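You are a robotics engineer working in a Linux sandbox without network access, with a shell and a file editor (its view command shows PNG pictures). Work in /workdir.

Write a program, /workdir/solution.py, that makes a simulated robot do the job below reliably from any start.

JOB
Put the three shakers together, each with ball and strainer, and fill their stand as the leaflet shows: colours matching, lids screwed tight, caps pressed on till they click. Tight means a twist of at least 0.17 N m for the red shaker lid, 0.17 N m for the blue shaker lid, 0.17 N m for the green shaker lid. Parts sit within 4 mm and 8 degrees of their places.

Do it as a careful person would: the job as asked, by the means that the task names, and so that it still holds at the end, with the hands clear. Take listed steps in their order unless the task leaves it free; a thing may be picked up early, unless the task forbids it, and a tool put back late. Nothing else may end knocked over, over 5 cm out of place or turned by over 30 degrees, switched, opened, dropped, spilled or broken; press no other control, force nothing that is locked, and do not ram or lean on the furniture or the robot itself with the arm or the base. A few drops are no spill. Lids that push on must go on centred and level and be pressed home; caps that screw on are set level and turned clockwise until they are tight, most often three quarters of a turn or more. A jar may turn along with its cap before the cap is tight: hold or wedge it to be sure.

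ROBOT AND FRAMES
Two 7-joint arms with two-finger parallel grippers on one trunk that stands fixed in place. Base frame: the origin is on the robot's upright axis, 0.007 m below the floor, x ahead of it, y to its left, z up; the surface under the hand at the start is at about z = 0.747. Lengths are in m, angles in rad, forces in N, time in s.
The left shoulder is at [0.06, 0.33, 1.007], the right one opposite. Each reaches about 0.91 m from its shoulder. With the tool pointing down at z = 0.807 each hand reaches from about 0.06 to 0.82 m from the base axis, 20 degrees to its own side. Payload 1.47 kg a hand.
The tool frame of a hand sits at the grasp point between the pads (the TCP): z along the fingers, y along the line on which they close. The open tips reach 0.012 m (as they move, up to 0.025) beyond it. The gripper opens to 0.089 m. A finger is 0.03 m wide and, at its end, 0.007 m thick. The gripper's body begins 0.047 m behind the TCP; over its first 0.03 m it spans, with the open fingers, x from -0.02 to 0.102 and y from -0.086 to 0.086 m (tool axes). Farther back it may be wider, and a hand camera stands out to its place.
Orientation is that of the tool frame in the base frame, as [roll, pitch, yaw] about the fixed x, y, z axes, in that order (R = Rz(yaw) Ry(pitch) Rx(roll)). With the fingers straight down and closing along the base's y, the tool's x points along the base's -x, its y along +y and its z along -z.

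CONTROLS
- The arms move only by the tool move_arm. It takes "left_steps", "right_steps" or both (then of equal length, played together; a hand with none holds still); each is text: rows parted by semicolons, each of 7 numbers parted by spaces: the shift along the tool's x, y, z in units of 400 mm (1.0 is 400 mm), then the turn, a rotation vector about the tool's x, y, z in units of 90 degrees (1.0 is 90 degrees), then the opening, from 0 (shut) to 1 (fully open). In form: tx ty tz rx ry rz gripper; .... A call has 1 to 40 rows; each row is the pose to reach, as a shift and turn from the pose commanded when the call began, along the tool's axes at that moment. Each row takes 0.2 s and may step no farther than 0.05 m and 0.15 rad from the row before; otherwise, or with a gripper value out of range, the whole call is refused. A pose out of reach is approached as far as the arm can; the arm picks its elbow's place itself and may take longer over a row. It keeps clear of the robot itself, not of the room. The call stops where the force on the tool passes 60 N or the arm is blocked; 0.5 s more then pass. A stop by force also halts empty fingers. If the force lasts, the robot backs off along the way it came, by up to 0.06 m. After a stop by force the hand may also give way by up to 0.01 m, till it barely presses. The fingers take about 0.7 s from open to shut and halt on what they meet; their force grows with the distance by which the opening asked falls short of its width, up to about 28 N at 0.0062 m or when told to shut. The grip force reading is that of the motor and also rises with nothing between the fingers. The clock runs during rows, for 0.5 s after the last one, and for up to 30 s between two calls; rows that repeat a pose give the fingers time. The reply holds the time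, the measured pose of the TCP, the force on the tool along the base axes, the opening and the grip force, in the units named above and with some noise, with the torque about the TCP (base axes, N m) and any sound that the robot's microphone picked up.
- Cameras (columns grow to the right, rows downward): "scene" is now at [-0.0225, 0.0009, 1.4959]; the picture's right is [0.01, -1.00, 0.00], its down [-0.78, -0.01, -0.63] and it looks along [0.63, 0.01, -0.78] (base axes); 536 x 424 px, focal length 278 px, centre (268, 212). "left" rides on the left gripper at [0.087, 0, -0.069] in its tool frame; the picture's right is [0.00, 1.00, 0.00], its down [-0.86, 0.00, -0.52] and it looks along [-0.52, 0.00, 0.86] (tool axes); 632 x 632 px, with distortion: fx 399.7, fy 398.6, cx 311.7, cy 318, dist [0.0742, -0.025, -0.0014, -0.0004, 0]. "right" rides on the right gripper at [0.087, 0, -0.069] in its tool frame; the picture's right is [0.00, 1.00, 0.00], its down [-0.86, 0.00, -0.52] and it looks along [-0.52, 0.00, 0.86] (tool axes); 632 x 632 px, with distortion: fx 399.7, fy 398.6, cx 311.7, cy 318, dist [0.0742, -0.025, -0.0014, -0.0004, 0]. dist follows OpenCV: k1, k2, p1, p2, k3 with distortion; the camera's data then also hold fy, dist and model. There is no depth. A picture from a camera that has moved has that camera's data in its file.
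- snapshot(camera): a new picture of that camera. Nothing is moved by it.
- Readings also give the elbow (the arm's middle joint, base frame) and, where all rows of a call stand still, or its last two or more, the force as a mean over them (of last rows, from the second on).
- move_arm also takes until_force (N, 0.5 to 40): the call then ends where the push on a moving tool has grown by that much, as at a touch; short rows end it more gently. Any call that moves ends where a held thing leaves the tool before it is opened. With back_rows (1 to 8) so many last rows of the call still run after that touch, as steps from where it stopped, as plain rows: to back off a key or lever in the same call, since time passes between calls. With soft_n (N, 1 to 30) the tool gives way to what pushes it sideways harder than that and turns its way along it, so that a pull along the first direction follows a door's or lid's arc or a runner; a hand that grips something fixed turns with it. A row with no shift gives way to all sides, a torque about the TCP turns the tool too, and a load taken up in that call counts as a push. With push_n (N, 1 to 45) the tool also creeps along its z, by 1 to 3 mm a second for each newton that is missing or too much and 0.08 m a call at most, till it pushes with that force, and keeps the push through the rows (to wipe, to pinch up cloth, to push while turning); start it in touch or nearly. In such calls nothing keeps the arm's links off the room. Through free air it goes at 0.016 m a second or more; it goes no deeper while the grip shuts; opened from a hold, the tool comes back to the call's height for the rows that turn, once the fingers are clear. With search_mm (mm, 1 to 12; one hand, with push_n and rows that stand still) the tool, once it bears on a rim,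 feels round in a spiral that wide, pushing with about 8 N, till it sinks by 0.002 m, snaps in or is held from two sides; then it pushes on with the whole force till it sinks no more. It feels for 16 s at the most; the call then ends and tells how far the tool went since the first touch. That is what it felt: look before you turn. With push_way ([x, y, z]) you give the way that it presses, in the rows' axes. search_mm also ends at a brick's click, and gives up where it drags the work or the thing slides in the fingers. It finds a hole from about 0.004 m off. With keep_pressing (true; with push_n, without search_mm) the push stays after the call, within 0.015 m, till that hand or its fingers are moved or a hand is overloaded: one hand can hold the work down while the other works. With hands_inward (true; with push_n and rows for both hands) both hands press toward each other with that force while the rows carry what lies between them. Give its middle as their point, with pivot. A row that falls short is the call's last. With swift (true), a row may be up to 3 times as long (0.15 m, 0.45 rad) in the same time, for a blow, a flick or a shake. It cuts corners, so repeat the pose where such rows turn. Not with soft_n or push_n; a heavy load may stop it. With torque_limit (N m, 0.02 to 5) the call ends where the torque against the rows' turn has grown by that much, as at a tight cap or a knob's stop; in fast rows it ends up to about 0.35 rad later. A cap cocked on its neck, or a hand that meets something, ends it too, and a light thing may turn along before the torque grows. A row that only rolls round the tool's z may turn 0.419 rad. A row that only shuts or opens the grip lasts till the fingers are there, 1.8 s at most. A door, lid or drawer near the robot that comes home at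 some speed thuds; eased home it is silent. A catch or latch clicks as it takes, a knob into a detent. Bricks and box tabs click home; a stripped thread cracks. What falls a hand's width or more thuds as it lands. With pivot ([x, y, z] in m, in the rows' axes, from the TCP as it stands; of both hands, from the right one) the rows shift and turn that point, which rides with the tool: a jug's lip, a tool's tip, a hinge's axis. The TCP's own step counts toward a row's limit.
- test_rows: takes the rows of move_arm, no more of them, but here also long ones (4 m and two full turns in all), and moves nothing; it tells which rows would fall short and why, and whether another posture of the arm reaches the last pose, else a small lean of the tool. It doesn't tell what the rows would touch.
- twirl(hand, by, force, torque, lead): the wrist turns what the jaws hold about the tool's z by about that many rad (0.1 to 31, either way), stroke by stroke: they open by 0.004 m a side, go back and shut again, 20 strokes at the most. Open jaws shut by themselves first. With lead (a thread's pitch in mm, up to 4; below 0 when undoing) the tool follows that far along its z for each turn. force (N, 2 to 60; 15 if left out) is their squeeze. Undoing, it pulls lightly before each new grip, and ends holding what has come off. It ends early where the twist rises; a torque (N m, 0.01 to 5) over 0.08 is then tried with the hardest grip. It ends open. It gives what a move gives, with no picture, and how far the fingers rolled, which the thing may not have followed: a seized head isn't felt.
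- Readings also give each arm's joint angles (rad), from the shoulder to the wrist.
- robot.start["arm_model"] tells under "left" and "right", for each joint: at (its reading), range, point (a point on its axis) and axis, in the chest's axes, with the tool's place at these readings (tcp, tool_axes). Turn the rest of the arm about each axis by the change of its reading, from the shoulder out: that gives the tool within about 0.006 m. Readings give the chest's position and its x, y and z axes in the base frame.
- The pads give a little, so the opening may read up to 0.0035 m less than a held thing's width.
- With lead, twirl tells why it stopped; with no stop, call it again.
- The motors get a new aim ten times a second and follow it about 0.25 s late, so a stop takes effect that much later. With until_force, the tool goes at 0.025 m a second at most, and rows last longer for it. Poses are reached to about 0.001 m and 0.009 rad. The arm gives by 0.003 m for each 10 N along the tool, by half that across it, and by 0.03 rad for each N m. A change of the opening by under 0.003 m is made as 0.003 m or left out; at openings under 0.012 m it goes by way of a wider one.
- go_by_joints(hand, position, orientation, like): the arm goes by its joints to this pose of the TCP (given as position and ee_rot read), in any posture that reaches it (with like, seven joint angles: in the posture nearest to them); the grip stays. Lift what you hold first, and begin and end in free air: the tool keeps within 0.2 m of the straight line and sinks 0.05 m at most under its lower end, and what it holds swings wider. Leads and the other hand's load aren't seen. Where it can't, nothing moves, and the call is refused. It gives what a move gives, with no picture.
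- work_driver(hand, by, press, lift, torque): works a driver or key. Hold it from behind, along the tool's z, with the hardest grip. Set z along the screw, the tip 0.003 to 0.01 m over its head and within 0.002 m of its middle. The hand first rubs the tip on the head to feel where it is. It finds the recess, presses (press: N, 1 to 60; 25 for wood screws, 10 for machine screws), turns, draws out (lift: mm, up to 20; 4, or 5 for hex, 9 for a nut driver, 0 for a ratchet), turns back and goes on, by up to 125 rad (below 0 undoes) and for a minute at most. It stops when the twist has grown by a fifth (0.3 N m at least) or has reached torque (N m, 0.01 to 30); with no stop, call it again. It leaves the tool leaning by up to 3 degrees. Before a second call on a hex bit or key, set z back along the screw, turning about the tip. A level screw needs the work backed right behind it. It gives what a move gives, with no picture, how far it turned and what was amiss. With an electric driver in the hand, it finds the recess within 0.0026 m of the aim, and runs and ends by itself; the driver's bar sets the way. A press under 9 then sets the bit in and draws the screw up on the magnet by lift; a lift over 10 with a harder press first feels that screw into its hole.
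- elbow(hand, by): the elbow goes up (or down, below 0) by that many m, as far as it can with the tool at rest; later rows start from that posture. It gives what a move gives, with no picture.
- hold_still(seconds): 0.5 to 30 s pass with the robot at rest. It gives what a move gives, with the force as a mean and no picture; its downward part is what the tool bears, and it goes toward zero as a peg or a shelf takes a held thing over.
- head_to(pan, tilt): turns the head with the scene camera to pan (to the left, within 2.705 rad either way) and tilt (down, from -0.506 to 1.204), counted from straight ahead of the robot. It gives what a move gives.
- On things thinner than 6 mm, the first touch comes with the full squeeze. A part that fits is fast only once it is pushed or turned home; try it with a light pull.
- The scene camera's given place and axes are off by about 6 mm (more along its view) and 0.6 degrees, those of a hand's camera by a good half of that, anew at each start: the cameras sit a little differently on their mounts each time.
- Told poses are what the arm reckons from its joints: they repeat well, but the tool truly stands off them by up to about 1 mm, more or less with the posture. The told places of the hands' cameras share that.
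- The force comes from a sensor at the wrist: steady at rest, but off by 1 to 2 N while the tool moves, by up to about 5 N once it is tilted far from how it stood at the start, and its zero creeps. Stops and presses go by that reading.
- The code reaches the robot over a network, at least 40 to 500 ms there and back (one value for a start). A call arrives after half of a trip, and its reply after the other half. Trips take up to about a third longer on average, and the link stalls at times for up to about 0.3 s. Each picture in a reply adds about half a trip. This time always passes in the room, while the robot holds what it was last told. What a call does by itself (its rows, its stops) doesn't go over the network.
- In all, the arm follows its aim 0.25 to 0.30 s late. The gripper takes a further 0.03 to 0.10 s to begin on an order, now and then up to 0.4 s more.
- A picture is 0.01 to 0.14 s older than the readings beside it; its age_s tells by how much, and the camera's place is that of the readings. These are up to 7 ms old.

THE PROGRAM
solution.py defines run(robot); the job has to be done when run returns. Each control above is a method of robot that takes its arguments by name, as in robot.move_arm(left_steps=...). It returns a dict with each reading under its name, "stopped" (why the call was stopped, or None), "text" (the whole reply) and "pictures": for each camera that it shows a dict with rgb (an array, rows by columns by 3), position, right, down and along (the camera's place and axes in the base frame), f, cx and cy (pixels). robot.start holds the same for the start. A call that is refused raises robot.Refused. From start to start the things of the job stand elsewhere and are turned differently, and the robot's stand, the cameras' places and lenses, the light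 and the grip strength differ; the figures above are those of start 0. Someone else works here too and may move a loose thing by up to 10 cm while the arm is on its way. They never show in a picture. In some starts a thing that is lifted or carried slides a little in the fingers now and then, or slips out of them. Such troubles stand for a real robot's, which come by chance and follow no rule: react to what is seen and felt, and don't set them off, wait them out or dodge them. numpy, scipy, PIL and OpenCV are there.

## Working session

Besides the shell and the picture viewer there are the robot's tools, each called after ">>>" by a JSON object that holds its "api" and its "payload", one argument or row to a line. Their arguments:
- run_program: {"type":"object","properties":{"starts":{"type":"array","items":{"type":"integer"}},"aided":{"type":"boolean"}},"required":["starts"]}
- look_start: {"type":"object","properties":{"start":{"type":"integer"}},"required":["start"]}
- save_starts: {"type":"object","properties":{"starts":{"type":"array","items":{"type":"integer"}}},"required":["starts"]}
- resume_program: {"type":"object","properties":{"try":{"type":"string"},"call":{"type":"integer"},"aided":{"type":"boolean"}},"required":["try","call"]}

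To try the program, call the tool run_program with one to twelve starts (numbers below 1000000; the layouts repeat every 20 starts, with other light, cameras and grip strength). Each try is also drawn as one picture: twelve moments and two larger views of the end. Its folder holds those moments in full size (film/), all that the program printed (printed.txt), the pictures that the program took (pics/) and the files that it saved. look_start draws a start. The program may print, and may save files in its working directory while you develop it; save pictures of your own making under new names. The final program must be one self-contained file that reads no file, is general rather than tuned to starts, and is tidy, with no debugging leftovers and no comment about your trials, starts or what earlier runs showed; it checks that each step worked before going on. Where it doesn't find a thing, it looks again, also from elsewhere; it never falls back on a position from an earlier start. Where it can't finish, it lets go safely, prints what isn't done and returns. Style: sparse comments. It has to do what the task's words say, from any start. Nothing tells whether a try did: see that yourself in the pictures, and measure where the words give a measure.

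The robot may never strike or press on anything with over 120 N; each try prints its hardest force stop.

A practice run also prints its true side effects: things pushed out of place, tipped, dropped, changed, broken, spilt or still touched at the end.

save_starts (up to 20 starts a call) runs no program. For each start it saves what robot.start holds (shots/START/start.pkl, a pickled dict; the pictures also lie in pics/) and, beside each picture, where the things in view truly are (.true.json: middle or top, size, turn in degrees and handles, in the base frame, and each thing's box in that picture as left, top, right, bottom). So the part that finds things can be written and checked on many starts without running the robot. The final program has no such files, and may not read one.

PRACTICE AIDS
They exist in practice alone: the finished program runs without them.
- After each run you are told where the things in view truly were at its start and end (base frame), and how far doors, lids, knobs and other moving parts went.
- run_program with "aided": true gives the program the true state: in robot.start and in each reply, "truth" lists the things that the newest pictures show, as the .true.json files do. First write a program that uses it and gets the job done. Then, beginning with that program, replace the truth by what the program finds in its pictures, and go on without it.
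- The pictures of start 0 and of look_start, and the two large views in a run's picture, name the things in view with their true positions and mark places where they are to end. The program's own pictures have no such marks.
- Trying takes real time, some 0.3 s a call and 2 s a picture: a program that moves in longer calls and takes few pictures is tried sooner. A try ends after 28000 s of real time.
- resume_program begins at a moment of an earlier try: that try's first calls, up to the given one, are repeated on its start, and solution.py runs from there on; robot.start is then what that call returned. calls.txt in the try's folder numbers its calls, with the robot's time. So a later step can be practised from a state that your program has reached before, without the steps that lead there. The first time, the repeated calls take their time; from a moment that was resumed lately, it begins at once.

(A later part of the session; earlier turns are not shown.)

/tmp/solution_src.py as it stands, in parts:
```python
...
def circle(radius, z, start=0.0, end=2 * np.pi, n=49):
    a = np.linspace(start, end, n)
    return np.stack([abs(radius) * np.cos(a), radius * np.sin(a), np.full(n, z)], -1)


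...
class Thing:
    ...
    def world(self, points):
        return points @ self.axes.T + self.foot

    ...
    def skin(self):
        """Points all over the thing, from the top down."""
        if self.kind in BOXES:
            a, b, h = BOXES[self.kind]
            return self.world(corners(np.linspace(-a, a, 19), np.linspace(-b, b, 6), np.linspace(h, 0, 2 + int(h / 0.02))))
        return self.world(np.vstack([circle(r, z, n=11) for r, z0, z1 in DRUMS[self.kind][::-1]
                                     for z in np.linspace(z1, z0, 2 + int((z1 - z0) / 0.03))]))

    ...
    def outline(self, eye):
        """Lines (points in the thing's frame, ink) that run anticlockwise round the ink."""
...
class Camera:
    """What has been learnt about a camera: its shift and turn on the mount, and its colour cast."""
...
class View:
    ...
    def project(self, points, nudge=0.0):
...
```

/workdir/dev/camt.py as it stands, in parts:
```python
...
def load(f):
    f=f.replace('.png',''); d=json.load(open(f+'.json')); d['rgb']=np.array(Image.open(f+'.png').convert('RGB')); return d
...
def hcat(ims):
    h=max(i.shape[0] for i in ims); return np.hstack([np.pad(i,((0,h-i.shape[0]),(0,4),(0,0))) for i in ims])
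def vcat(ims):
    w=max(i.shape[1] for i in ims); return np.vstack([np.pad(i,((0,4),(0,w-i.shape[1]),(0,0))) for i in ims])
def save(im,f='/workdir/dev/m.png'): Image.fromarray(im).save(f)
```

```bash
cd /workdir; cat runs/015_start0/log.txt | cut -c1-200 | head -150; tail -20 runs/015_start27/log.txt
```

```text
blue cup [0.819 0.325] -> stand [0.686 0.117] left t0.4 y-0.0 -0.3 |#47 59s
   #50 seen blue cup d(-0.5 0.0) q0.69 err(0.1 -0.4 -0.5) tt0
   #52 seen blue cup d(0.2 -0.1) q0.70 err(0.3 -0.5 -0.5) tt0
   #54 seen blue cup d(0.0 -0.5) q0.63 err(0.3 -0.0 -0.5) tt0
   held #57 blue cup d(-0.1 0.0 -4.7) lean1.2 q0.78 err(0.1 -0.1 0.1) tt1
   #57 seen stand d(-0.2 0.5) q1.00 err(0.2 -0.6 0.0) tt0
   set above 0.2 |#60 145s
   seat #63 blue cup d(-1.5 0.3 0.6) lean1.0 q0.81 err(-1.6 0.2 0.1) tt0
red cup [0.552 0.21 ] -> stand [0.679 0.207] left t0.0 y-0.2 -0.8 |#63 148s
   #65 seen red cup d(-0.6 -0.0) q0.88 err(-0.8 -0.9 -0.5) tt0
   #67 seen red cup d(-0.2 0.1) q0.87 err(-1.0 -0.9 -0.5) tt0
   #69 seen red cup d(0.4 -0.5) q0.82 err(-0.6 -0.4 -0.5) tt0
   held #72 red cup d(0.1 0.0 0.5) lean0.3 q0.74 err(-0.4 -0.9 -0.2) tt0
   #72 seen stand d(-0.5 -0.2) q0.97 err(-0.3 -0.8 0.0) tt0
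   set above -0.1 |#74 165s
   seat #77 red cup d(-3.4 -1.0 -0.2) lean1.5 q0.74 err(-2.5 1.0 -0.8) tt0
green cup [0.473 0.302] -> stand [0.692 0.027] left t0.2 y-0.1 -0.8 |#77 168s
   #79 seen green cup d(-0.5 0.1) q0.88 err(-0.3 -0.7 -0.5) tt0
   #81 seen green cup d(-0.1 -0.1) q0.90 err(-0.4 -0.8 -0.5) tt0
   #83 seen green cup d(-0.4 -0.6) q0.70 err(-0.8 -1.3 -0.5) tt1
   held #87 green cup d(2.9 0.0 1.2) lean0.9 q0.61 err(0.3 -1.9 0.8) tt0
   #87 seen stand d(0.5 0.6) q0.99 err(0.2 -0.2 0.0) tt0
   set above 24.6 |#90 190s
   held #93 green cup d(0.2 -0.0 -0.1) lean0.6 q0.60 err(0.9 -1.7 1.0) tt1
   #93 seen stand d(0.1 -0.1) q0.98 err(0.3 -0.3 0.0) tt0
   set above 24.7 |#96 198s
   held #99 green cup d(-1.7 -0.0 -0.2) lean0.7 q0.48 err(-0.3 -1.1 0.8) tt1
   #99 seen stand d(-0.3 -0.1) q0.99 err(-0.0 -0.4 0.0) tt0
   set above 0.7 |#102 206s
   seat #105 green cup d(-0.4 1.0 0.6) lean0.1 q0.79 err(-0.0 -0.4 0.1) tt0
ball [0.574 0.377] -> red cup [0.679 0.207] left t0.0 y-0.9 -0.2 |#105 210s
   #107 seen ball d(0.0 0.0) q0.90 err(-0.7 -0.7 0.2) tt0
   #109 seen ball d(-1.6 2.8) q0.79 err(-2.3 2.1 0.2) tt0
   #112 seen ball d(0.0 0.0) q0.62 err(-2.3 3.1 0.2) tt0
   held #115 ball d(-1.7 0.8 0.0) lean0.0 q0.66 err(-5.3 1.8 -0.4) tt0
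   #115 seen red cup d(1.2 0.3) q0.72 err(-0.1 -0.9 -0.5) tt0
   set above -0.2 |#117 230s
   ! #118 ['heard: thud']
   seat #121 ball d(-4.7 -2.0 0.0) lean0.0 q0.61 err(-5.1 2.1 149.2) tt64
ball [0.582 0.312] -> blue cup [0.686 0.117] left t0.0 y-0.0 -0.3 |#121 236s thud
   #123 seen ball d(-1.2 0.0) q0.91 err(-1.7 -0.1 0.2) tt0
   #125 seen ball d(-2.9 0.0) q0.78 err(-4.6 -0.1 0.2) tt0
   #128 seen ball d(0.0 0.0) q0.61 err(-4.6 -0.1 0.2) tt0
   held #131 ball d(-0.5 0.9 0.0) lean0.0 q0.67 err(-5.0 2.8 -0.8) tt0
   #131 seen blue cup d(0.5 -0.7) q0.66 err(-0.7 -0.4 -0.5) tt0
   set above 0.4 |#133 255s
   ! #134 ['heard: thud']
   seat #137 ball d(-4.4 0.6 0.0) lean0.0 q0.57 err(-5.7 -2.4 149.2) tt64
ball [0.419 0.063] -> green cup [0.692 0.028] left t0.2 y-0.6 -0.4 |#137 260s thud
   #139 seen ball d(-1.2 2.1) q0.82 err(-0.5 1.4 0.2) tt0
   #141 seen ball d(-1.1 0.1) q0.80 err(-1.6 1.5 0.2) tt0
   #143 seen ball d(0.0 0.0) q0.59 err(-1.6 1.5 0.2) tt0
   held #146 ball d(-0.5 0.9 0.0) lean0.0 q0.66 err(-1.8 1.7 -0.5) tt0
   #146 seen green cup d(0.6 0.6) q0.97 err(0.0 -0.6 -0.5) tt0
   set above -0.0 |#148 279s
   ! #149 ['heard: thud']
   seat #152 ball d(-2.7 -1.3 0.0) lean0.0 q0.59 err(-4.0 2.4 149.2) tt64
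strainer [0.723 0.317] -> red cup [0.68  0.207] left t0.0 y-0.0 -0.2 |#152 285s thud
   #155 seen strainer d(-1.6 0.2) q1.00 err(-0.8 -0.7 -0.5) tt0
   #157 seen strainer d(-0.0 0.2) q0.98 err(-0.8 -0.6 -0.5) tt0
   #159 seen strainer d(-0.3 -1.3) q0.95 err(-1.1 0.1 -0.5) tt0
   held #162 strainer d(-6.0 -0.0 1.1) lean6.6 q0.27 err(-5.7 0.4 0.1) tt0
   #162 seen red cup d(-1.8 -0.7) q0.62 err(-0.9 -0.6 -0.5) tt0
   set above -0.1 |#164 306s
   seat #167 strainer d(-1.1 -0.8 -2.3) lean0.8 q0.87 err(-2.3 -0.1 -2.8) tt1
strainer [0.533 0.041] -> blue cup [0.686 0.117] left t0.0 y-0.5 -0.3 |#167 309s
   #169 seen strainer d(-1.4 0.9) q0.96 err(-0.7 0.4 -0.5) tt0
   #171 seen strainer d(-0.3 0.0) q0.88 err(-1.0 0.5 -0.5) tt0
   #173 seen strainer d(-1.4 -0.9) q0.82 err(-2.4 0.5 -0.5) tt0
   held #176 strainer d(-3.9 -0.0 2.9) lean5.9 q0.23 err(-4.8 0.3 2.7) tt0
   #176 seen blue cup d(-0.8 1.5) q0.58 err(-0.6 0.1 -0.5) tt0
   set above -0.1 |#179 329s
   seat #182 strainer d(-1.7 0.4 -3.0) lean2.0 q0.82 err(-3.3 -0.2 -3.5) tt0
strainer [ 0.435 -0.086] -> green cup [0.693 0.028] left t0.2 y-0.8 -0.4 |#182 332s
   #184 seen strainer d(-0.6 1.1) q1.00 err(-0.4 0.4 -0.5) tt0
   #186 seen strainer d(-0.4 0.3) q0.98 err(-0.8 0.7 -0.5) tt0
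   #188 seen strainer d(-0.2 -0.1) q1.00 err(-1.0 0.6 -0.5) tt0
   held #191 strainer d(-0.5 -0.0 -2.9) lean8.3 q0.27 err(0.2 -0.7 -3.6) tt0
   #191 seen green cup d(-0.3 -0.1) q0.97 err(-0.3 -0.7 -0.5) tt0
   set above -0.1 |#194 353s
   seat #197 strainer d(-1.2 0.0 -4.5) lean2.0 q0.60 err(-2.0 0.9 -5.0) tt0
red cup [0.678 0.206] -> red cup [0.5 0. ] left t0.0 y-0.8 -0.6 |#197 356s
   #199 seen red cup d(0.4 -0.3) q0.66 err(-0.4 0.1 -0.5) tt0
   #201 seen red cup d(-0.3 0.1) q0.78 err(-0.8 0.2 -0.5) tt0
   #203 seen red cup d(-0.5 -0.2) q0.64 err(-1.3 -0.0 -0.5) tt0
   held #207 red cup d(0.1 -0.0 0.4) lean0.1 q0.86 err(0.1 -0.5 0.1) tt0
   set above -0.1 |#209 376s
   seat #212 red cup d(1.6 0.4 0.7) lean0.2 q0.92 err(0.3 -0.5 0.2) tt0
red lid [ 0.713 -0.327] -> red cup [0.5 0. ] right t0.0 y1.0 0.6 |#212 104s
   #217 seen red lid d(0.2 -0.8) q0.71 err(0.7 -1.8 0.0) tt0
   #219 seen red lid d(0.2 0.5) q0.48 err(0.9 -1.3 0.0) tt0
   #221 seen red lid d(0.8 -0.2) q0.52 err(1.6 -1.5 0.0) tt0
   held #225 red lid d(-1.1 -0.0 -0.7) lean0.5 q0.67 err(0.3 -2.0 -1.3) tt0
   #225 seen red cup d(2.1 -0.8) q0.53 err(1.1 -0.8 -0.5) tt0
   set above -0.8 |#228 412s
   seat #231 red lid d(-0.5 0.4 -2.1) lean2.5 q0.87 err(-0.3 -2.4 -2.1) tt0
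   #236 seen red shaker d(-1.7 1.4) q0.64 err(-0.6 -0.4 5.5) tt0
   #238 seen red shaker d(0.2 1.0) q0.84 err(-0.5 0.5 5.5) tt0
   #240 seen red shaker d(-0.6 -0.3) q0.87 err(-0.0 1.2 5.5) tt0
holding yaw -1.57 q [ 2.091 -1.854 -1.901  2.192 -0.188  0.375 -1.82 ] elbow [0.2399 0.5449 0.9091] |#240 437s
   #243 seen red shaker d(-0.1 -2.4) q0.46 err(-0.1 -1.2 5.5) tt0
   twist yaw -0.13 z 0.9185 |#247 457s F[-3.0, -2.0, 8.0] T[0.35, -0.02, 0.03]
   twist yaw -1.57 z 0.9173 |#248 462s F[-3.0, -1.0, 10.0] T[0.1, -0.11, -0.01]
   twist yaw -0.13 z 0.9158 |#254 480s F[-1.0, -3.0, 9.0] T[0.06, -0.27, -0.05]
   twist yaw -1.57 z 0.9146 |#255 486s F[0.0, 0.0, 6.0] T[0.08, 0.08, 0.03]
   twist yaw -0.13 z 0.9133 |#261 504s F[-2.0, 0.0, 9.0] T[-0.99, -0.23, -0.02]
   twist yaw -1.57 z 0.9124 |#262 510s F[-1.0, 1.0, 7.0] T[-0.23, 0.04, 0.12]
   twist yaw 1.40 z 0.9128 |#268 522s F[-1.0, -0.0, 0.0] T[0.05, -0.19, 0.03]
   twist yaw 1.34 z 0.9126 |#269 523s F[-0.0, -1.0, -0.0] T[0.17, -0.14, 0.04]
   twist yaw 1.28 z 0.9125 |#270 524s F[-1.0, 0.0, 0.0] T[0.23, -0.25, -0.19]
   twist yaw 1.22 z 0.9124 |#271 525s F[-1.0, 1.0, 0.0] T[0.11, -0.13, -0.12]
   twist yaw 1.16 z 0.9125 |#272 526s F[0.0, 1.0, 0.0] T[0.06, -0.16, -0.14]
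   twist yaw 1.10 z 0.9131 |#273 527s F[1.0, 2.0, -0.0] T[0.03, -0.17, -0.19]
   twist yaw 1.04 z 0.9124 |#274 528s F[0.0, 1.0, 0.0] T[0.06, -0.17, -0.01]
   twist yaw 0.99 z 0.9126 |#275 529s F[1.0, -1.0, 1.0] T[0.17, -0.31, -0.18]
   twist yaw 1.51 z 0.9137 |#280 537s F[-2.0, 0.0, 0.0] T[0.06, -0.1, -0.01]
   twist yaw 1.45 z 0.9135 |#281 538s F[-1.0, 0.0, 0.0] T[0.07, -0.09, -0.07]
   twist yaw 1.40 z 0.9137 |#282 538s F[0.0, 1.0, 0.0] T[0.06, -0.35, -0.18]
   twist yaw 1.34 z 0.9133 |#283 540s F[0.0, 1.0, 0.0] T[0.05, -0.16, -0.02]
   twist yaw 1.28 z 0.9135 |#284 540s F[-1.0, -2.0, 1.0] T[0.62, -0.05, 0.0]
   twist yaw 1.22 z 0.9135 |#285 541s F[-0.0, 1.0, 0.0] T[0.09, -0.21, -0.09]
   twist yaw 1.16 z 0.9135 |#286 542s F[-0.0, 1.0, 0.0] T[0.1, -0.14, -0.14]
   twist yaw 1.10 z 0.9134 |#287 543s F[-0.0, -2.0, -0.0] T[0.51, -0.4, -0.21]
   twist yaw 1.51 z 0.9145 |#292 551s F[-3.0, -2.0, 0.0] T[0.5, -0.23, 0.06]
   twist yaw 1.45 z 0.9145 |#293 552s F[-1.0, 0.0, 0.0] T[0.13, -0.01, 0.12]
   twist yaw 1.40 z 0.9148 |#294 553s F[-0.0, 1.0, 0.0] T[0.03, -0.13, -0.09]
   twist yaw 1.34 z 0.9149 |#295 554s F[-1.0, -1.0, 0.0] T[-0.01, -0.08, -0.06]
   twist yaw 1.28 z 0.9149 |#296 555s F[0.0, 2.0, 0.0] T[0.08, 0.02, 0.0]
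   twist yaw 1.22 z 0.9148 |#297 556s F[-1.0, -1.0, 1.0] T[0.4, -0.05, 0.01]
   twist yaw 1.16 z 0.9148 |#298 556s F[-0.0, 1.0, -0.0] T[0.13, -0.14, -0.09]
   twist yaw 1.10 z 0.9149 |#299 558s F[2.0, 1.0, 0.0] T[0.17, -0.17, -0.11]
   twist yaw 1.51 z 0.9152 |#304 565s F[-0.0, 3.0, 0.0] T[-0.39, 0.03, 0.15]
   twist yaw 1.45 z 0.9153 |#305 566s F[0.0, 1.0, 0.0] T[-0.12, -0.07, 0.15]
   twist yaw 1.40 z 0.9153 |#306 567s F[0.0, -1.0, 0.0] T[0.13, -0.28, 0.05]
   twist yaw 1.34 z 0.9153 |#307 568s F[1.0, -0.0, 0.0] T[0.13, -0.1, 0.19]
   twist yaw 1.28 z 0.9153 |#308 569s F[0.0, 3.0, 0.0] T[0.08, -0.18, 0.0]
   twist yaw 1.22 z 0.9151 |#309 570s F[0.0, 0.0, 1.0] T[0.05, -0.22, 0.13]
   twist yaw 1.16 z 0.9154 |#310 571s F[-0.0, -1.0, 1.0] T[0.03, -0.12, 0.1]
   twist yaw 1.10 z 0.9151 |#311 572s F[-1.0, -2.0, 1.0] T[0.02, -0.11, 0.1]
   twist yaw 1.51 z 0.9159 |#316 579s F[-2.0, 0.0, 0.0] T[0.1, -0.09, 0.05]
   twist yaw 1.45 z 0.9159 |#317 580s F[-1.0, 0.0, 0.0] T[0.0, -0.11, 0.09]
   twist yaw 1.40 z 0.9162 |#318 581s F[-0.0, -1.0, 1.0] T[0.11, 0.02, 0.23]
   twist yaw 1.34 z 0.9163 |#319 582s F[-0.0, 2.0, 0.0] T[0.06, -0.16, -0.06]
   twist yaw 1.28 z 0.9160 |#320 583s F[-1.0, -1.0, 2.0] T[0.2, -0.09, 0.18]
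   twist yaw 1.22 z 0.9162 |#321 584s F[-1.0, -0.0, 1.0] T[0.17, -0.15, 0.14]
   twist yaw 1.16 z 0.9161 |#322 584s F[0.0, 2.0, 1.0] T[0.1, -0.16, -0.14]
   twist yaw 1.10 z 0.9160 |#323 586s F[-0.0, 1.0, 0.0] T[0.12, -0.2, -0.15]
   seat #329 red shaker d(0.2 3.6 1.1) lean1.6 q0.04 err(19.8 -19.1 0.6) tt0
Traceback (most recent call last):
  File "solution.py", line 1309, in run
  File "solution.py", line 1242, in attempt
    return step(*details)
  File "solution.py", line 1199, in cup_in
    self.transfer(self.table.get("cup", colour)[0], self.table.stand)
    ~~~~~~~~~~~~~^^^^^^^^^^^^^^^^^^^^^^^^^^^^^^^^^^^^^^^^^^^^^^^^^^^^
  File "solution.py", line 1055, in transfer
    self.set_down(hand, base, choice.yaw_to)
    ~~~~~~~~~~~~~^^^^^^^^^^^^^^^^^^^^^^^^^^^
  File "solution.py", line 1026, in set_down
    self.travel(hand, pose.shifted(-0.05 * pose.ahead * (base.kind != "stand" and entry > 0)))
    ~~~~~~~~~~~^^^^^^^^^^^^^^^^^^^^^^^^^^^^^^^^^^^^^^^^^^^^^^^^^^^^^^^^^^^^^^^^^^^^^^^^^^^^^^^
  File "solution.py", line 989, in travel
    hand.go(*hand.route(pose, self.table.besides(hand.load)))
    ~~~~~~~^^^^^^^^^^^^^^^^^^^^^^^^^^^^^^^^^^^^^^^^^^^^^^^^^^
  File "solution.py", line 714, in go
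    raise Trouble(f"the {self.name} arm fell short ({self.reply['stopped'] or 'out of reach'})")
<run_path>.Trouble: the left arm fell short (out of reach)

cpu 20
```

```bash
cd /workdir; grep -E "^ *(26[2-9]|27[0-1]|32[3-9]|33)" runs/015_start0/calls.txt | cut -c1-250; echo; grep -B6 Traceback runs/015_start27/log.txt | cut -c1-300; tail -3 runs/015_start27/calls.txt | cut -c1-300
cat >> dev/vt.py <<'EOF'
def runviews(run):
    import pickle
    d=glob.glob(f'/workdir/runs/{run}')[0]; D=pickle.load(open(d+'/dev.pkl','rb')); cams={}
    for h,c in D['cams'].items(): cams[h]=Camera(); vars(cams[h]).update(c)
    class L(dict):
        def __missing__(s,k):
            r=s.meta[k]; v=View(load(f"{d}/pics/{k:03d}_{r['hand']}"),cams[r['hand']],r['tool'],r['width']); v.meta=r; v.name=k
            v.things=[Thing(**t) for t in r['things']]; v.fits=[(a,Thing(**t)) for a,t in r['fits']]; s[k]=v; return v
    l=L(); l.meta={r['call']:r for r in D['views']}; l.cams=cams; l.area=D['area']; return l
def crop(v,t,size=380,things=None,pad=1.25,edges=True):
    p=v.project(t.skin()); c=(p.min(0)+p.max(0))/2; h=max(np.ptp(p,axis=0))/2*pad; k=size/2/h
    M=np.array([[k,0,size/2-k*c[0]],[0,k,size/2-k*c[1]]]); im=cv2.warpAffine((255*(v.picture['rgb']/255.)**(1/1.4)).astype('u1'),M,(size,size),flags=cv2.INTER_CUBIC)
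    for u in things or [t]:
        for line,ink in u.outline(v.eye):
            for q in v.project(u.world(line))@M[:,:2].T+M[:,2]:
                if abs(q).max()<5e3: cv2.circle(im,tuple(np.round(q*8).astype(int)),6,(255,255,0),-1,cv2.LINE_AA,3)
    cv2.putText(im,str(v.name),(2,12),0,.45,(255,255,0)); return im
def grid(ims,n,f='/workdir/dev/m.png'): save(vcat([hcat(ims[i:i+n]) for i in range(0,len(ims),n)]),f)
EOF
cd dev; python3 - <<'EOF'
from vt import *
V=runviews('015_start0')
grid([crop(V[k],V[k].fits[i][1]) for k,i in [(81,0),(83,0),(87,0),(99,0),(77,0),(171,0),(173,0),(176,0),(176,1),(182,0),(219,0),(221,0),(225,0),(225,1),(231,0),(125,0),(128,0),(137,0),(243,0),(329,0)]],5)
EOF
```

```text
33 73.3 s snapshot
262 509.5 s move_arm
263 511.4 s move_arm
264 512.8 s move_arm
265 517.2 s move_arm
266 518.9 s move_arm
267 520.3 s move_arm
268 522.3 s move_arm
269 523.2 s move_arm
270 524.1 s move_arm
271 525.1 s move_arm
323 585.5 s move_arm
324 587.4 s move_arm
325 588.8 s move_arm
326 590.4 s move_arm
327 592.1 s move_arm
328 595.7 s move_arm
329 595.9 s snapshot
330 600.8 s move_arm
331 602.6 s move_arm
332 604.5 s move_arm

   seat #81 green cup d(-0.1 -0.0 2.6) lean0.5 q0.83 err(0.4 -0.5 1.9) tt0
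red cup [0.637 0.041] -> stand [0.728 0.252] left t0.0 y-0.5 -0.7 |#81 210s
   #83 seen red cup d(-0.8 -0.2) q0.43 err(-1.1 -0.1 -0.8) tt0
   #85 seen red cup d(-1.0 -0.2) q0.43 err(-2.1 -0.2 -0.8) tt0
   #87 seen red cup d(-0.1 -0.4) q0.45 err(-2.3 -0.6 -0.8) tt0
   ! #89 ['left hand out of reach, approached as far as the arm can: row 3 (row 3: joint 1 at its end (1 is at the shoulder); short by 0.016 m and 0.0 rad)']
Traceback (most recent call last):
87 220.9 s snapshot
88 223.1 s move_arm
89 224.8 s move_armTraceback (most recent call last):
  File "<stdin>", line 3, in <module>
  File "/workdir/dev/vt.py", line 50, in __missing__
    r=s.meta[k]; v=View(load(f"{d}/pics/{k:03d}_{r['hand']}"),cams[r['hand']],r['tool'],r['width']); v.meta=r; v.name=k
                        ~~~~^^^^^^^^^^^^^^^^^^^^^^^^^^^^^^^^^
  File "/workdir/dev/camt.py", line 4, in load
    f=f.replace('.png',''); d=json.load(open(f+'.json')); d['rgb']=np.array(Image.open(f+'.png').convert('RGB')); return d
                                        ~~~~^^^^^^^^^^^
FileNotFoundError: [Errno 2] No such file or directory: '/workdir/runs/015_start0/pics/081_left.json'
```

View /workdir/dev/m.png

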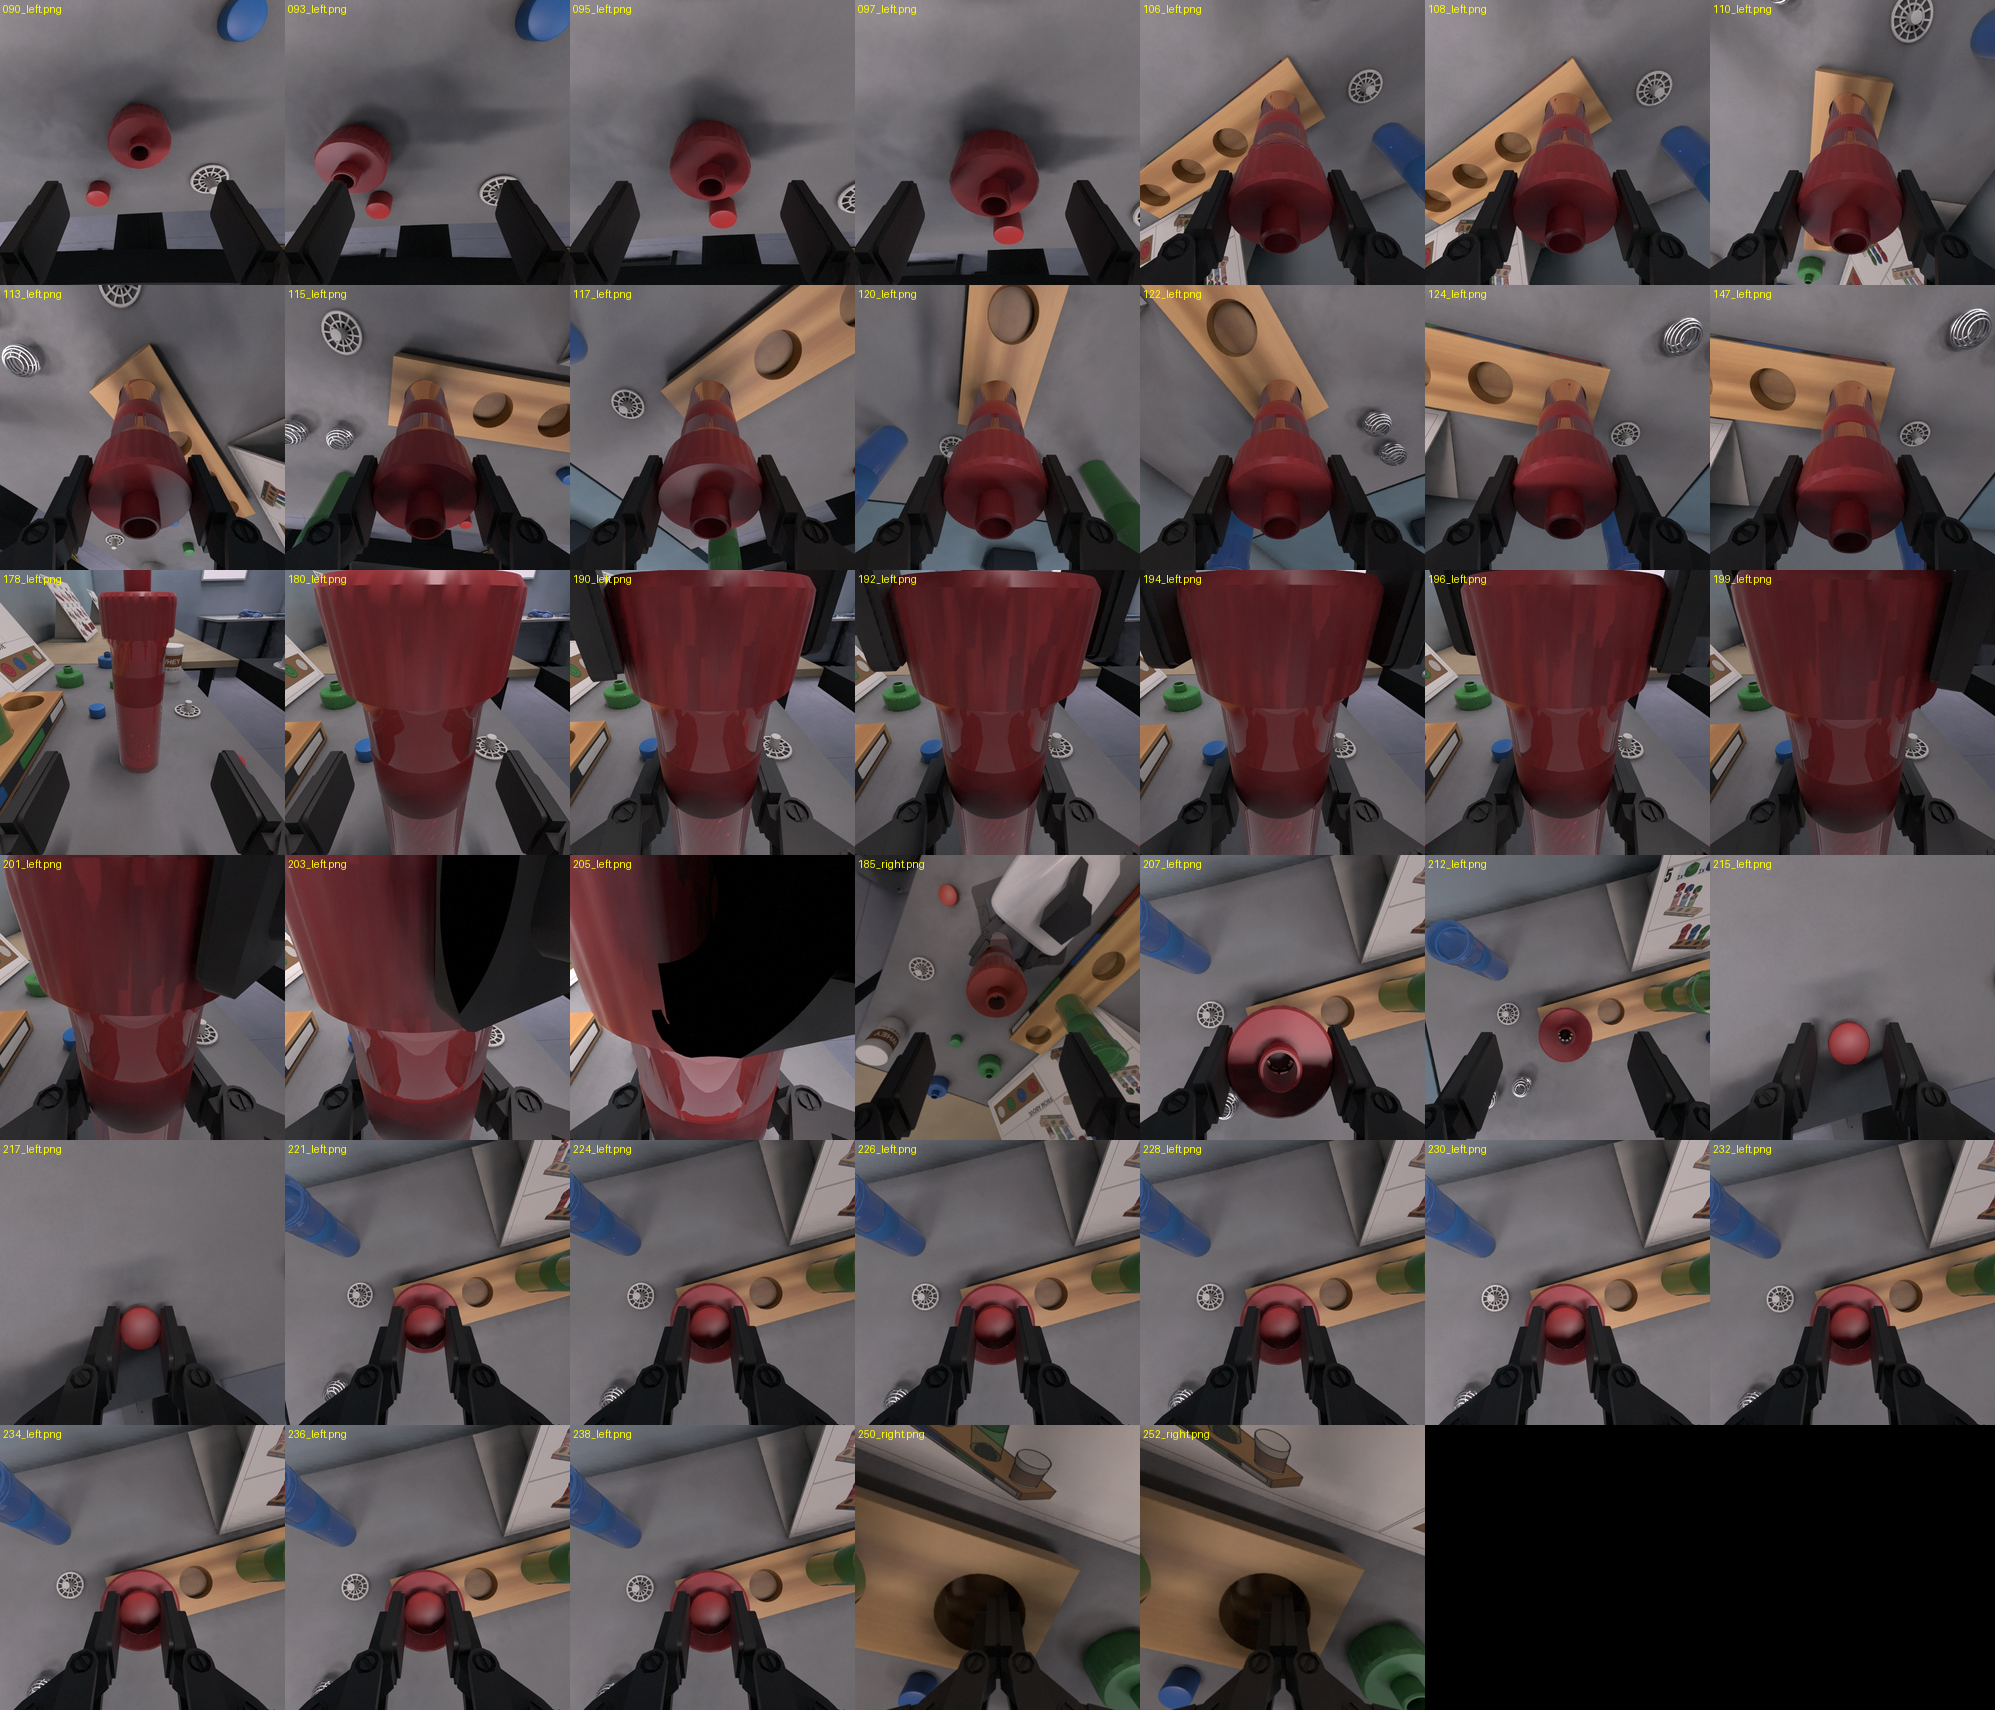

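```bash
cd /workdir && ls && wc -l src/*.py dev/*.py && cat src/a_model.py
```

```text
build.sh
data
dev
pics
runs
shots
solution.py
src
start0
  224 src/a_model.py
  364 src/b_vision.py
  226 src/c_motion.py
   81 src/d_table.py
  364 src/e_job.py
   26 dev/camt.py
   17 dev/collect.py
   54 dev/devlog.py
   43 dev/dry.py
   19 dev/exp.py
   26 dev/layouts.py
   46 dev/lib0.py
   15 dev/mont.py
    9 dev/sub.py
   13 dev/t1.py
   10 dev/t2.py
   16 dev/t3.py
   19 dev/t4.py
   18 dev/t5.py
   19 dev/t6.py
   16 dev/t7.py
   61 dev/vt.py
 1686 total
"""Puts the three shakers together and fills their stand, in the order of the leaflet."""
from dataclasses import dataclass, field, replace
from functools import cache
from itertools import product

import cv2
import numpy as np
from scipy.spatial.transform import Rotation

UP = np.array([0.0, 0.0, 1.0])
COLOURS = ("red", "blue", "green")
SIDES = {"left": 1, "right": -1}
OPEN = 0.0887
CAMERA = np.array([0.087, 0.0, -0.069])

# Round parts are stacks of drums (radius, bottom, top); rings are edges (radius, height) on top,
# with a negative radius where the material lies outside.
DRUMS = {
    "cup": ((0.0238, 0.0, 0.141), (0.026, 0.141, 0.155)),
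    "ball": ((0.0172, 0.0, 0.0344),),
    "strainer": ((0.0225, 0.0, 0.003), (0.006, 0.003, 0.021)),
    "lid": ((0.0298, 0.0, 0.028), (0.0095, 0.028, 0.042)),
    "cap": ((0.0134, 0.0, 0.018),),
    "tub": ((0.026, 0.0, 0.068), (0.027, 0.068, 0.084)),
    "shaker": ((0.0238, 0.0, 0.142), (0.0298, 0.142, 0.170), (0.0095, 0.170, 0.184)),
    "capped shaker": ((0.0238, 0.0, 0.142), (0.0298, 0.142, 0.170), (0.0134, 0.170, 0.188)),
}
RINGS = {
    "cup": ((-0.0234, 0.155),),
    "strainer": ((-0.0197, 0.003),),
    "lid": ((-0.0078, 0.042),),
    "shaker": ((-0.0078, 0.184),),
    "tub": ((0.027, 0.084),),
}
BOXES = {"stand": (0.178, 0.045, 0.032), "leaflet": (0.212, 0.15, 0.26), "hand": (0.085, 0.075, 0.3)}
LEAFLET_LEAN = 1.047
HOLES = {"red": (-0.135, 0.0253), "blue": (-0.045, 0.0253), "green": (0.045, 0.0253), "white": (0.135, 0.0273)}
HOLE_FLOOR = 0.008

# Width between the pads, height of the grip and how far the finger tips reach past the part's axis.
GRIPS = {
    "cup": (0.0515, 0.147, 0.02),
    "ball": (0.0344, 0.0, 0.012),
    "strainer": (0.0121, 0.0, 0.012),
    "lid": (0.0593, 0.0, 0.012),
    "cap": (0.0267, 0.0, 0.012),
    "tub": (0.054, 0.076, 0.018),
    "shaker": (0.0593, 0.156, 0.018),
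    "stand": (0.024, 0.026, 0.012),
}
SIDE_GRIP = (0.0471, 0.08, 0.016)
SCREW_GRIP = (0.0593, 0.156, 0.011)
SEATS = {"ball": 0.154, "strainer": 0.142, "lid": 0.148, "cap": 0.172}
TILTS = (0.0, 0.2, -0.25, 0.4, 0.6, 0.8, 1.0, 1.2)
MOST_TILT = {"cup": 1.2, "ball": 1.0, "strainer": 0.8, "lid": 0.8, "cap": 0.6, "tub": 1.2, "shaker": 1.0}
GAPE, LET_GO = 0.024, 0.012
TIGHT = 0.4
FINGER_ROOM = 0.0055
HOVER = 0.045

# How far a fit may shift and turn a thing, and the share of an outline that proves it.
STANDING = (0.01, 0.01, 0, 0, 0, 0)
TURNING = (0.01, 0.01, 0, 0, 0, 0.1)
SLIDING = (0.003, 0, 0.003, 0, 0.1, 0)
FREE = (0.003, 0.003, 0.003, 0.1, 0.1, 0)
SURE = 0.35

# Camera places, yaws and tilts from which the left hand looks over the table; the right one mirrors them.
SURVEY = ((0.38, 0.42, 1.15, 0, 0.54), (0.58, 0.44, 1.15, 0, 0.54), (0.77, 0.4, 1.16, 0, 0.65),
          (0.76, 0.13, 1.16, -0.2, 0.65), (0.56, 0.12, 1.15, -0.2, 0.54), (0.38, 0.13, 1.15, -0.2, 0.54),
          (0.5, 0.08, 1.13, -1.9, 0.3), (0.6, 0.3, 1.11, 1.2, 0.25), (0.58, 0.28, 1.33, 0, 0.6))
LOG = []  #DEV


class Trouble(Exception):
    """A step went wrong; it may be tried again."""


class Moved(Trouble):
    """A thing was found at a new place; the step has to be planned again."""


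def unit(v):
    return v / np.maximum(np.linalg.norm(v, axis=-1, keepdims=True), 1e-12)


def turn(rotvec):
    return cv2.Rodrigues(np.asarray(rotvec, float))[0]


def gap(a, b):
    return float(np.hypot(a[0] - b[0], a[1] - b[1]))


def circle(radius, z, start=0.0, end=2 * np.pi, n=49):
    a = np.linspace(start, end, n)
    return np.stack([abs(radius) * np.cos(a), radius * np.sin(a), np.full(n, z)], -1)


def corners(xs, ys, zs):
    return np.array([(x, y, z) for x in xs for y in ys for z in zs])


def tip_length(width):
    """How far the finger tips stand beyond the TCP at this opening."""
    return np.sqrt(0.055 ** 2 - (width / 2 - 0.0089) ** 2) - 0.030


@dataclass(eq=False)
class Thing:
    kind: str
    colour: str
    foot: np.ndarray
    axes: np.ndarray = field(default_factory=lambda: np.eye(3))

    def __str__(self):
        return f"{self.colour} {self.kind}" if self.colour in COLOURS else self.kind

    @property
    def height(self):
        return BOXES[self.kind][2] if self.kind in BOXES else DRUMS[self.kind][-1][2]

    @property
    def radius(self):
        return np.hypot(*BOXES[self.kind][:2]) if self.kind in BOXES else max(d[0] for d in DRUMS[self.kind])

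    @property
    def lean(self):
        return np.arccos(np.clip(self.axes[2, 2], -1, 1))

    @property
    def middle(self):
        return self.at(self.height / 2)

    def at(self, height):
        return self.foot + height * self.axes[:, 2]

    def world(self, points):
        return points @ self.axes.T + self.foot

    def local(self, points):
        return (points - self.foot) @ self.axes

    def moved(self, step):
        """The thing shifted by step[:3] and turned about its middle by step[3:]."""
        axes = turn(step[3:]) @ self.axes
        return replace(self, foot=self.middle + step[:3] - axes[:, 2] * self.height / 2, axes=axes)

    def skin(self):
        """Points all over the thing, from the top down."""
        if self.kind in BOXES:
            a, b, h = BOXES[self.kind]
            return self.world(corners(np.linspace(-a, a, 19), np.linspace(-b, b, 6), np.linspace(h, 0, 2 + int(h / 0.02))))
        return self.world(np.vstack([circle(r, z, n=11) for r, z0, z1 in DRUMS[self.kind][::-1]
                                     for z in np.linspace(z1, z0, 2 + int((z1 - z0) / 0.03))]))

    def distance(self, points):
        q = self.local(points)
        if self.kind in BOXES:
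            a, b, h = BOXES[self.kind]
            parts = [np.abs(q - UP * h / 2) - (a, b, h / 2)]
        elif self.kind == "ball":
            return np.linalg.norm(points - self.middle, axis=-1) - self.radius
        else:
            out = np.hypot(q[..., 0], q[..., 1])
            parts = [np.stack([out - r, np.abs(q[..., 2] - (z0 + z1) / 2) - (z1 - z0) / 2], -1)
                     for r, z0, z1 in DRUMS[self.kind]]
        return np.min([np.linalg.norm(np.maximum(d, 0), axis=-1) + np.minimum(d.max(-1), 0) for d in parts], axis=0)

    def hides(self, points, eye, margin):
        """Which of the points lie behind this thing, seen from the eye."""
        hidden = np.zeros(len(points), bool)
        q = self.local(points)
        way = self.local(eye) - q
        if self.kind in BOXES:
            a, b, h = BOXES[self.kind]
            walls = np.array([(-a, -b, 0), (a, b, h)]) + [[-margin], [margin]]
            t0, t1 = np.sort((walls[:, None] - q) / (way + 1e-12), axis=0)
            return np.maximum(t0.max(1), 0) < np.minimum(t1.min(1), 1)
        rise = np.where(np.abs(way[:, 2]) < 1e-9, 1e-9, way[:, 2])
        nearest = -(q[:, :2] * way[:, :2]).sum(1) / ((way[:, :2] ** 2).sum(1) + 1e-12)
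        for r, z0, z1 in DRUMS.get(self.kind, ()):
            t0, t1 = np.clip(np.sort([(z0 - margin - q[:, 2]) / rise, (z1 + margin - q[:, 2]) / rise], axis=0), 0, 1)
            closest = q[:, :2] + np.clip(nearest, t0, t1)[:, None] * way[:, :2]
            hidden |= (t1 > t0) & (np.linalg.norm(closest, axis=1) < r + margin)
        return hidden

    def outline(self, eye):
        """Lines (points in the thing's frame, ink) that run anticlockwise round the ink."""
        eye = self.local(eye)
        if self.kind in BOXES:
            a, b, h = BOXES[self.kind]
            ends = [(a, b, h), (-a, b, h), (-a, -b, h), (a, -b, h)]
            lines = [(np.linspace(ends[i - 1], ends[i], 30), self.colour) for i in range(4)]
            if self.kind == "leaflet":
                return lines
            shows = (eye[0] < a, eye[1] < b, eye[0] > -a, eye[1] > -b)
            rims = [(circle(-r, h) + (x, 0, 0), "white") for x, r in HOLES.values()]
            return [line for line, shown in zip(lines, shows) if shown] + rims
        if self.kind == "ball":
            way = eye - UP * self.radius
            sine = self.radius / np.linalg.norm(way)
            across = unit(np.cross(way, (0.6, 0.8, 0.0)))
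            frame = np.array([across, np.cross(unit(way), across), unit(way)])
            return [(circle(self.radius * np.sqrt(1 - sine ** 2), self.radius * sine) @ frame + UP * self.radius, "wire")]
        facing, away = np.arctan2(eye[1], eye[0]), np.hypot(eye[0], eye[1])
        lines = [circle(r, z) for r, z in RINGS.get(self.kind, ()) if eye[2] > z + 0.01]
        drums = DRUMS[self.kind]
        for i, (r, z0, z1) in enumerate(drums):
            if r < self.radius / 2 or (self.kind == "tub" and lines):
                continue
            half = np.arccos(min(1.0, r / max(away, 1e-9)))
            near, far = (facing - half, facing + half), (facing + half, facing + 2 * np.pi - half)
            top = circle(r, z1, *(far if eye[2] > z1 else near[::-1]), n=33)
            bottom = circle(r, z0, *(far[::-1] if eye[2] < z0 else near), n=21)
            if i + 1 == len(drums) or drums[i + 1][0] < r:
                lines.append(top)
            if half > 0.3:
                n = 3 + int((z1 - z0) / 0.008)
                lines += [np.linspace(top[-1], bottom[0], n), np.linspace(bottom[-1], top[0], n)]
                lines += [bottom] if i == 0 else []
        return [(line, self.colour) for line in lines]
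```

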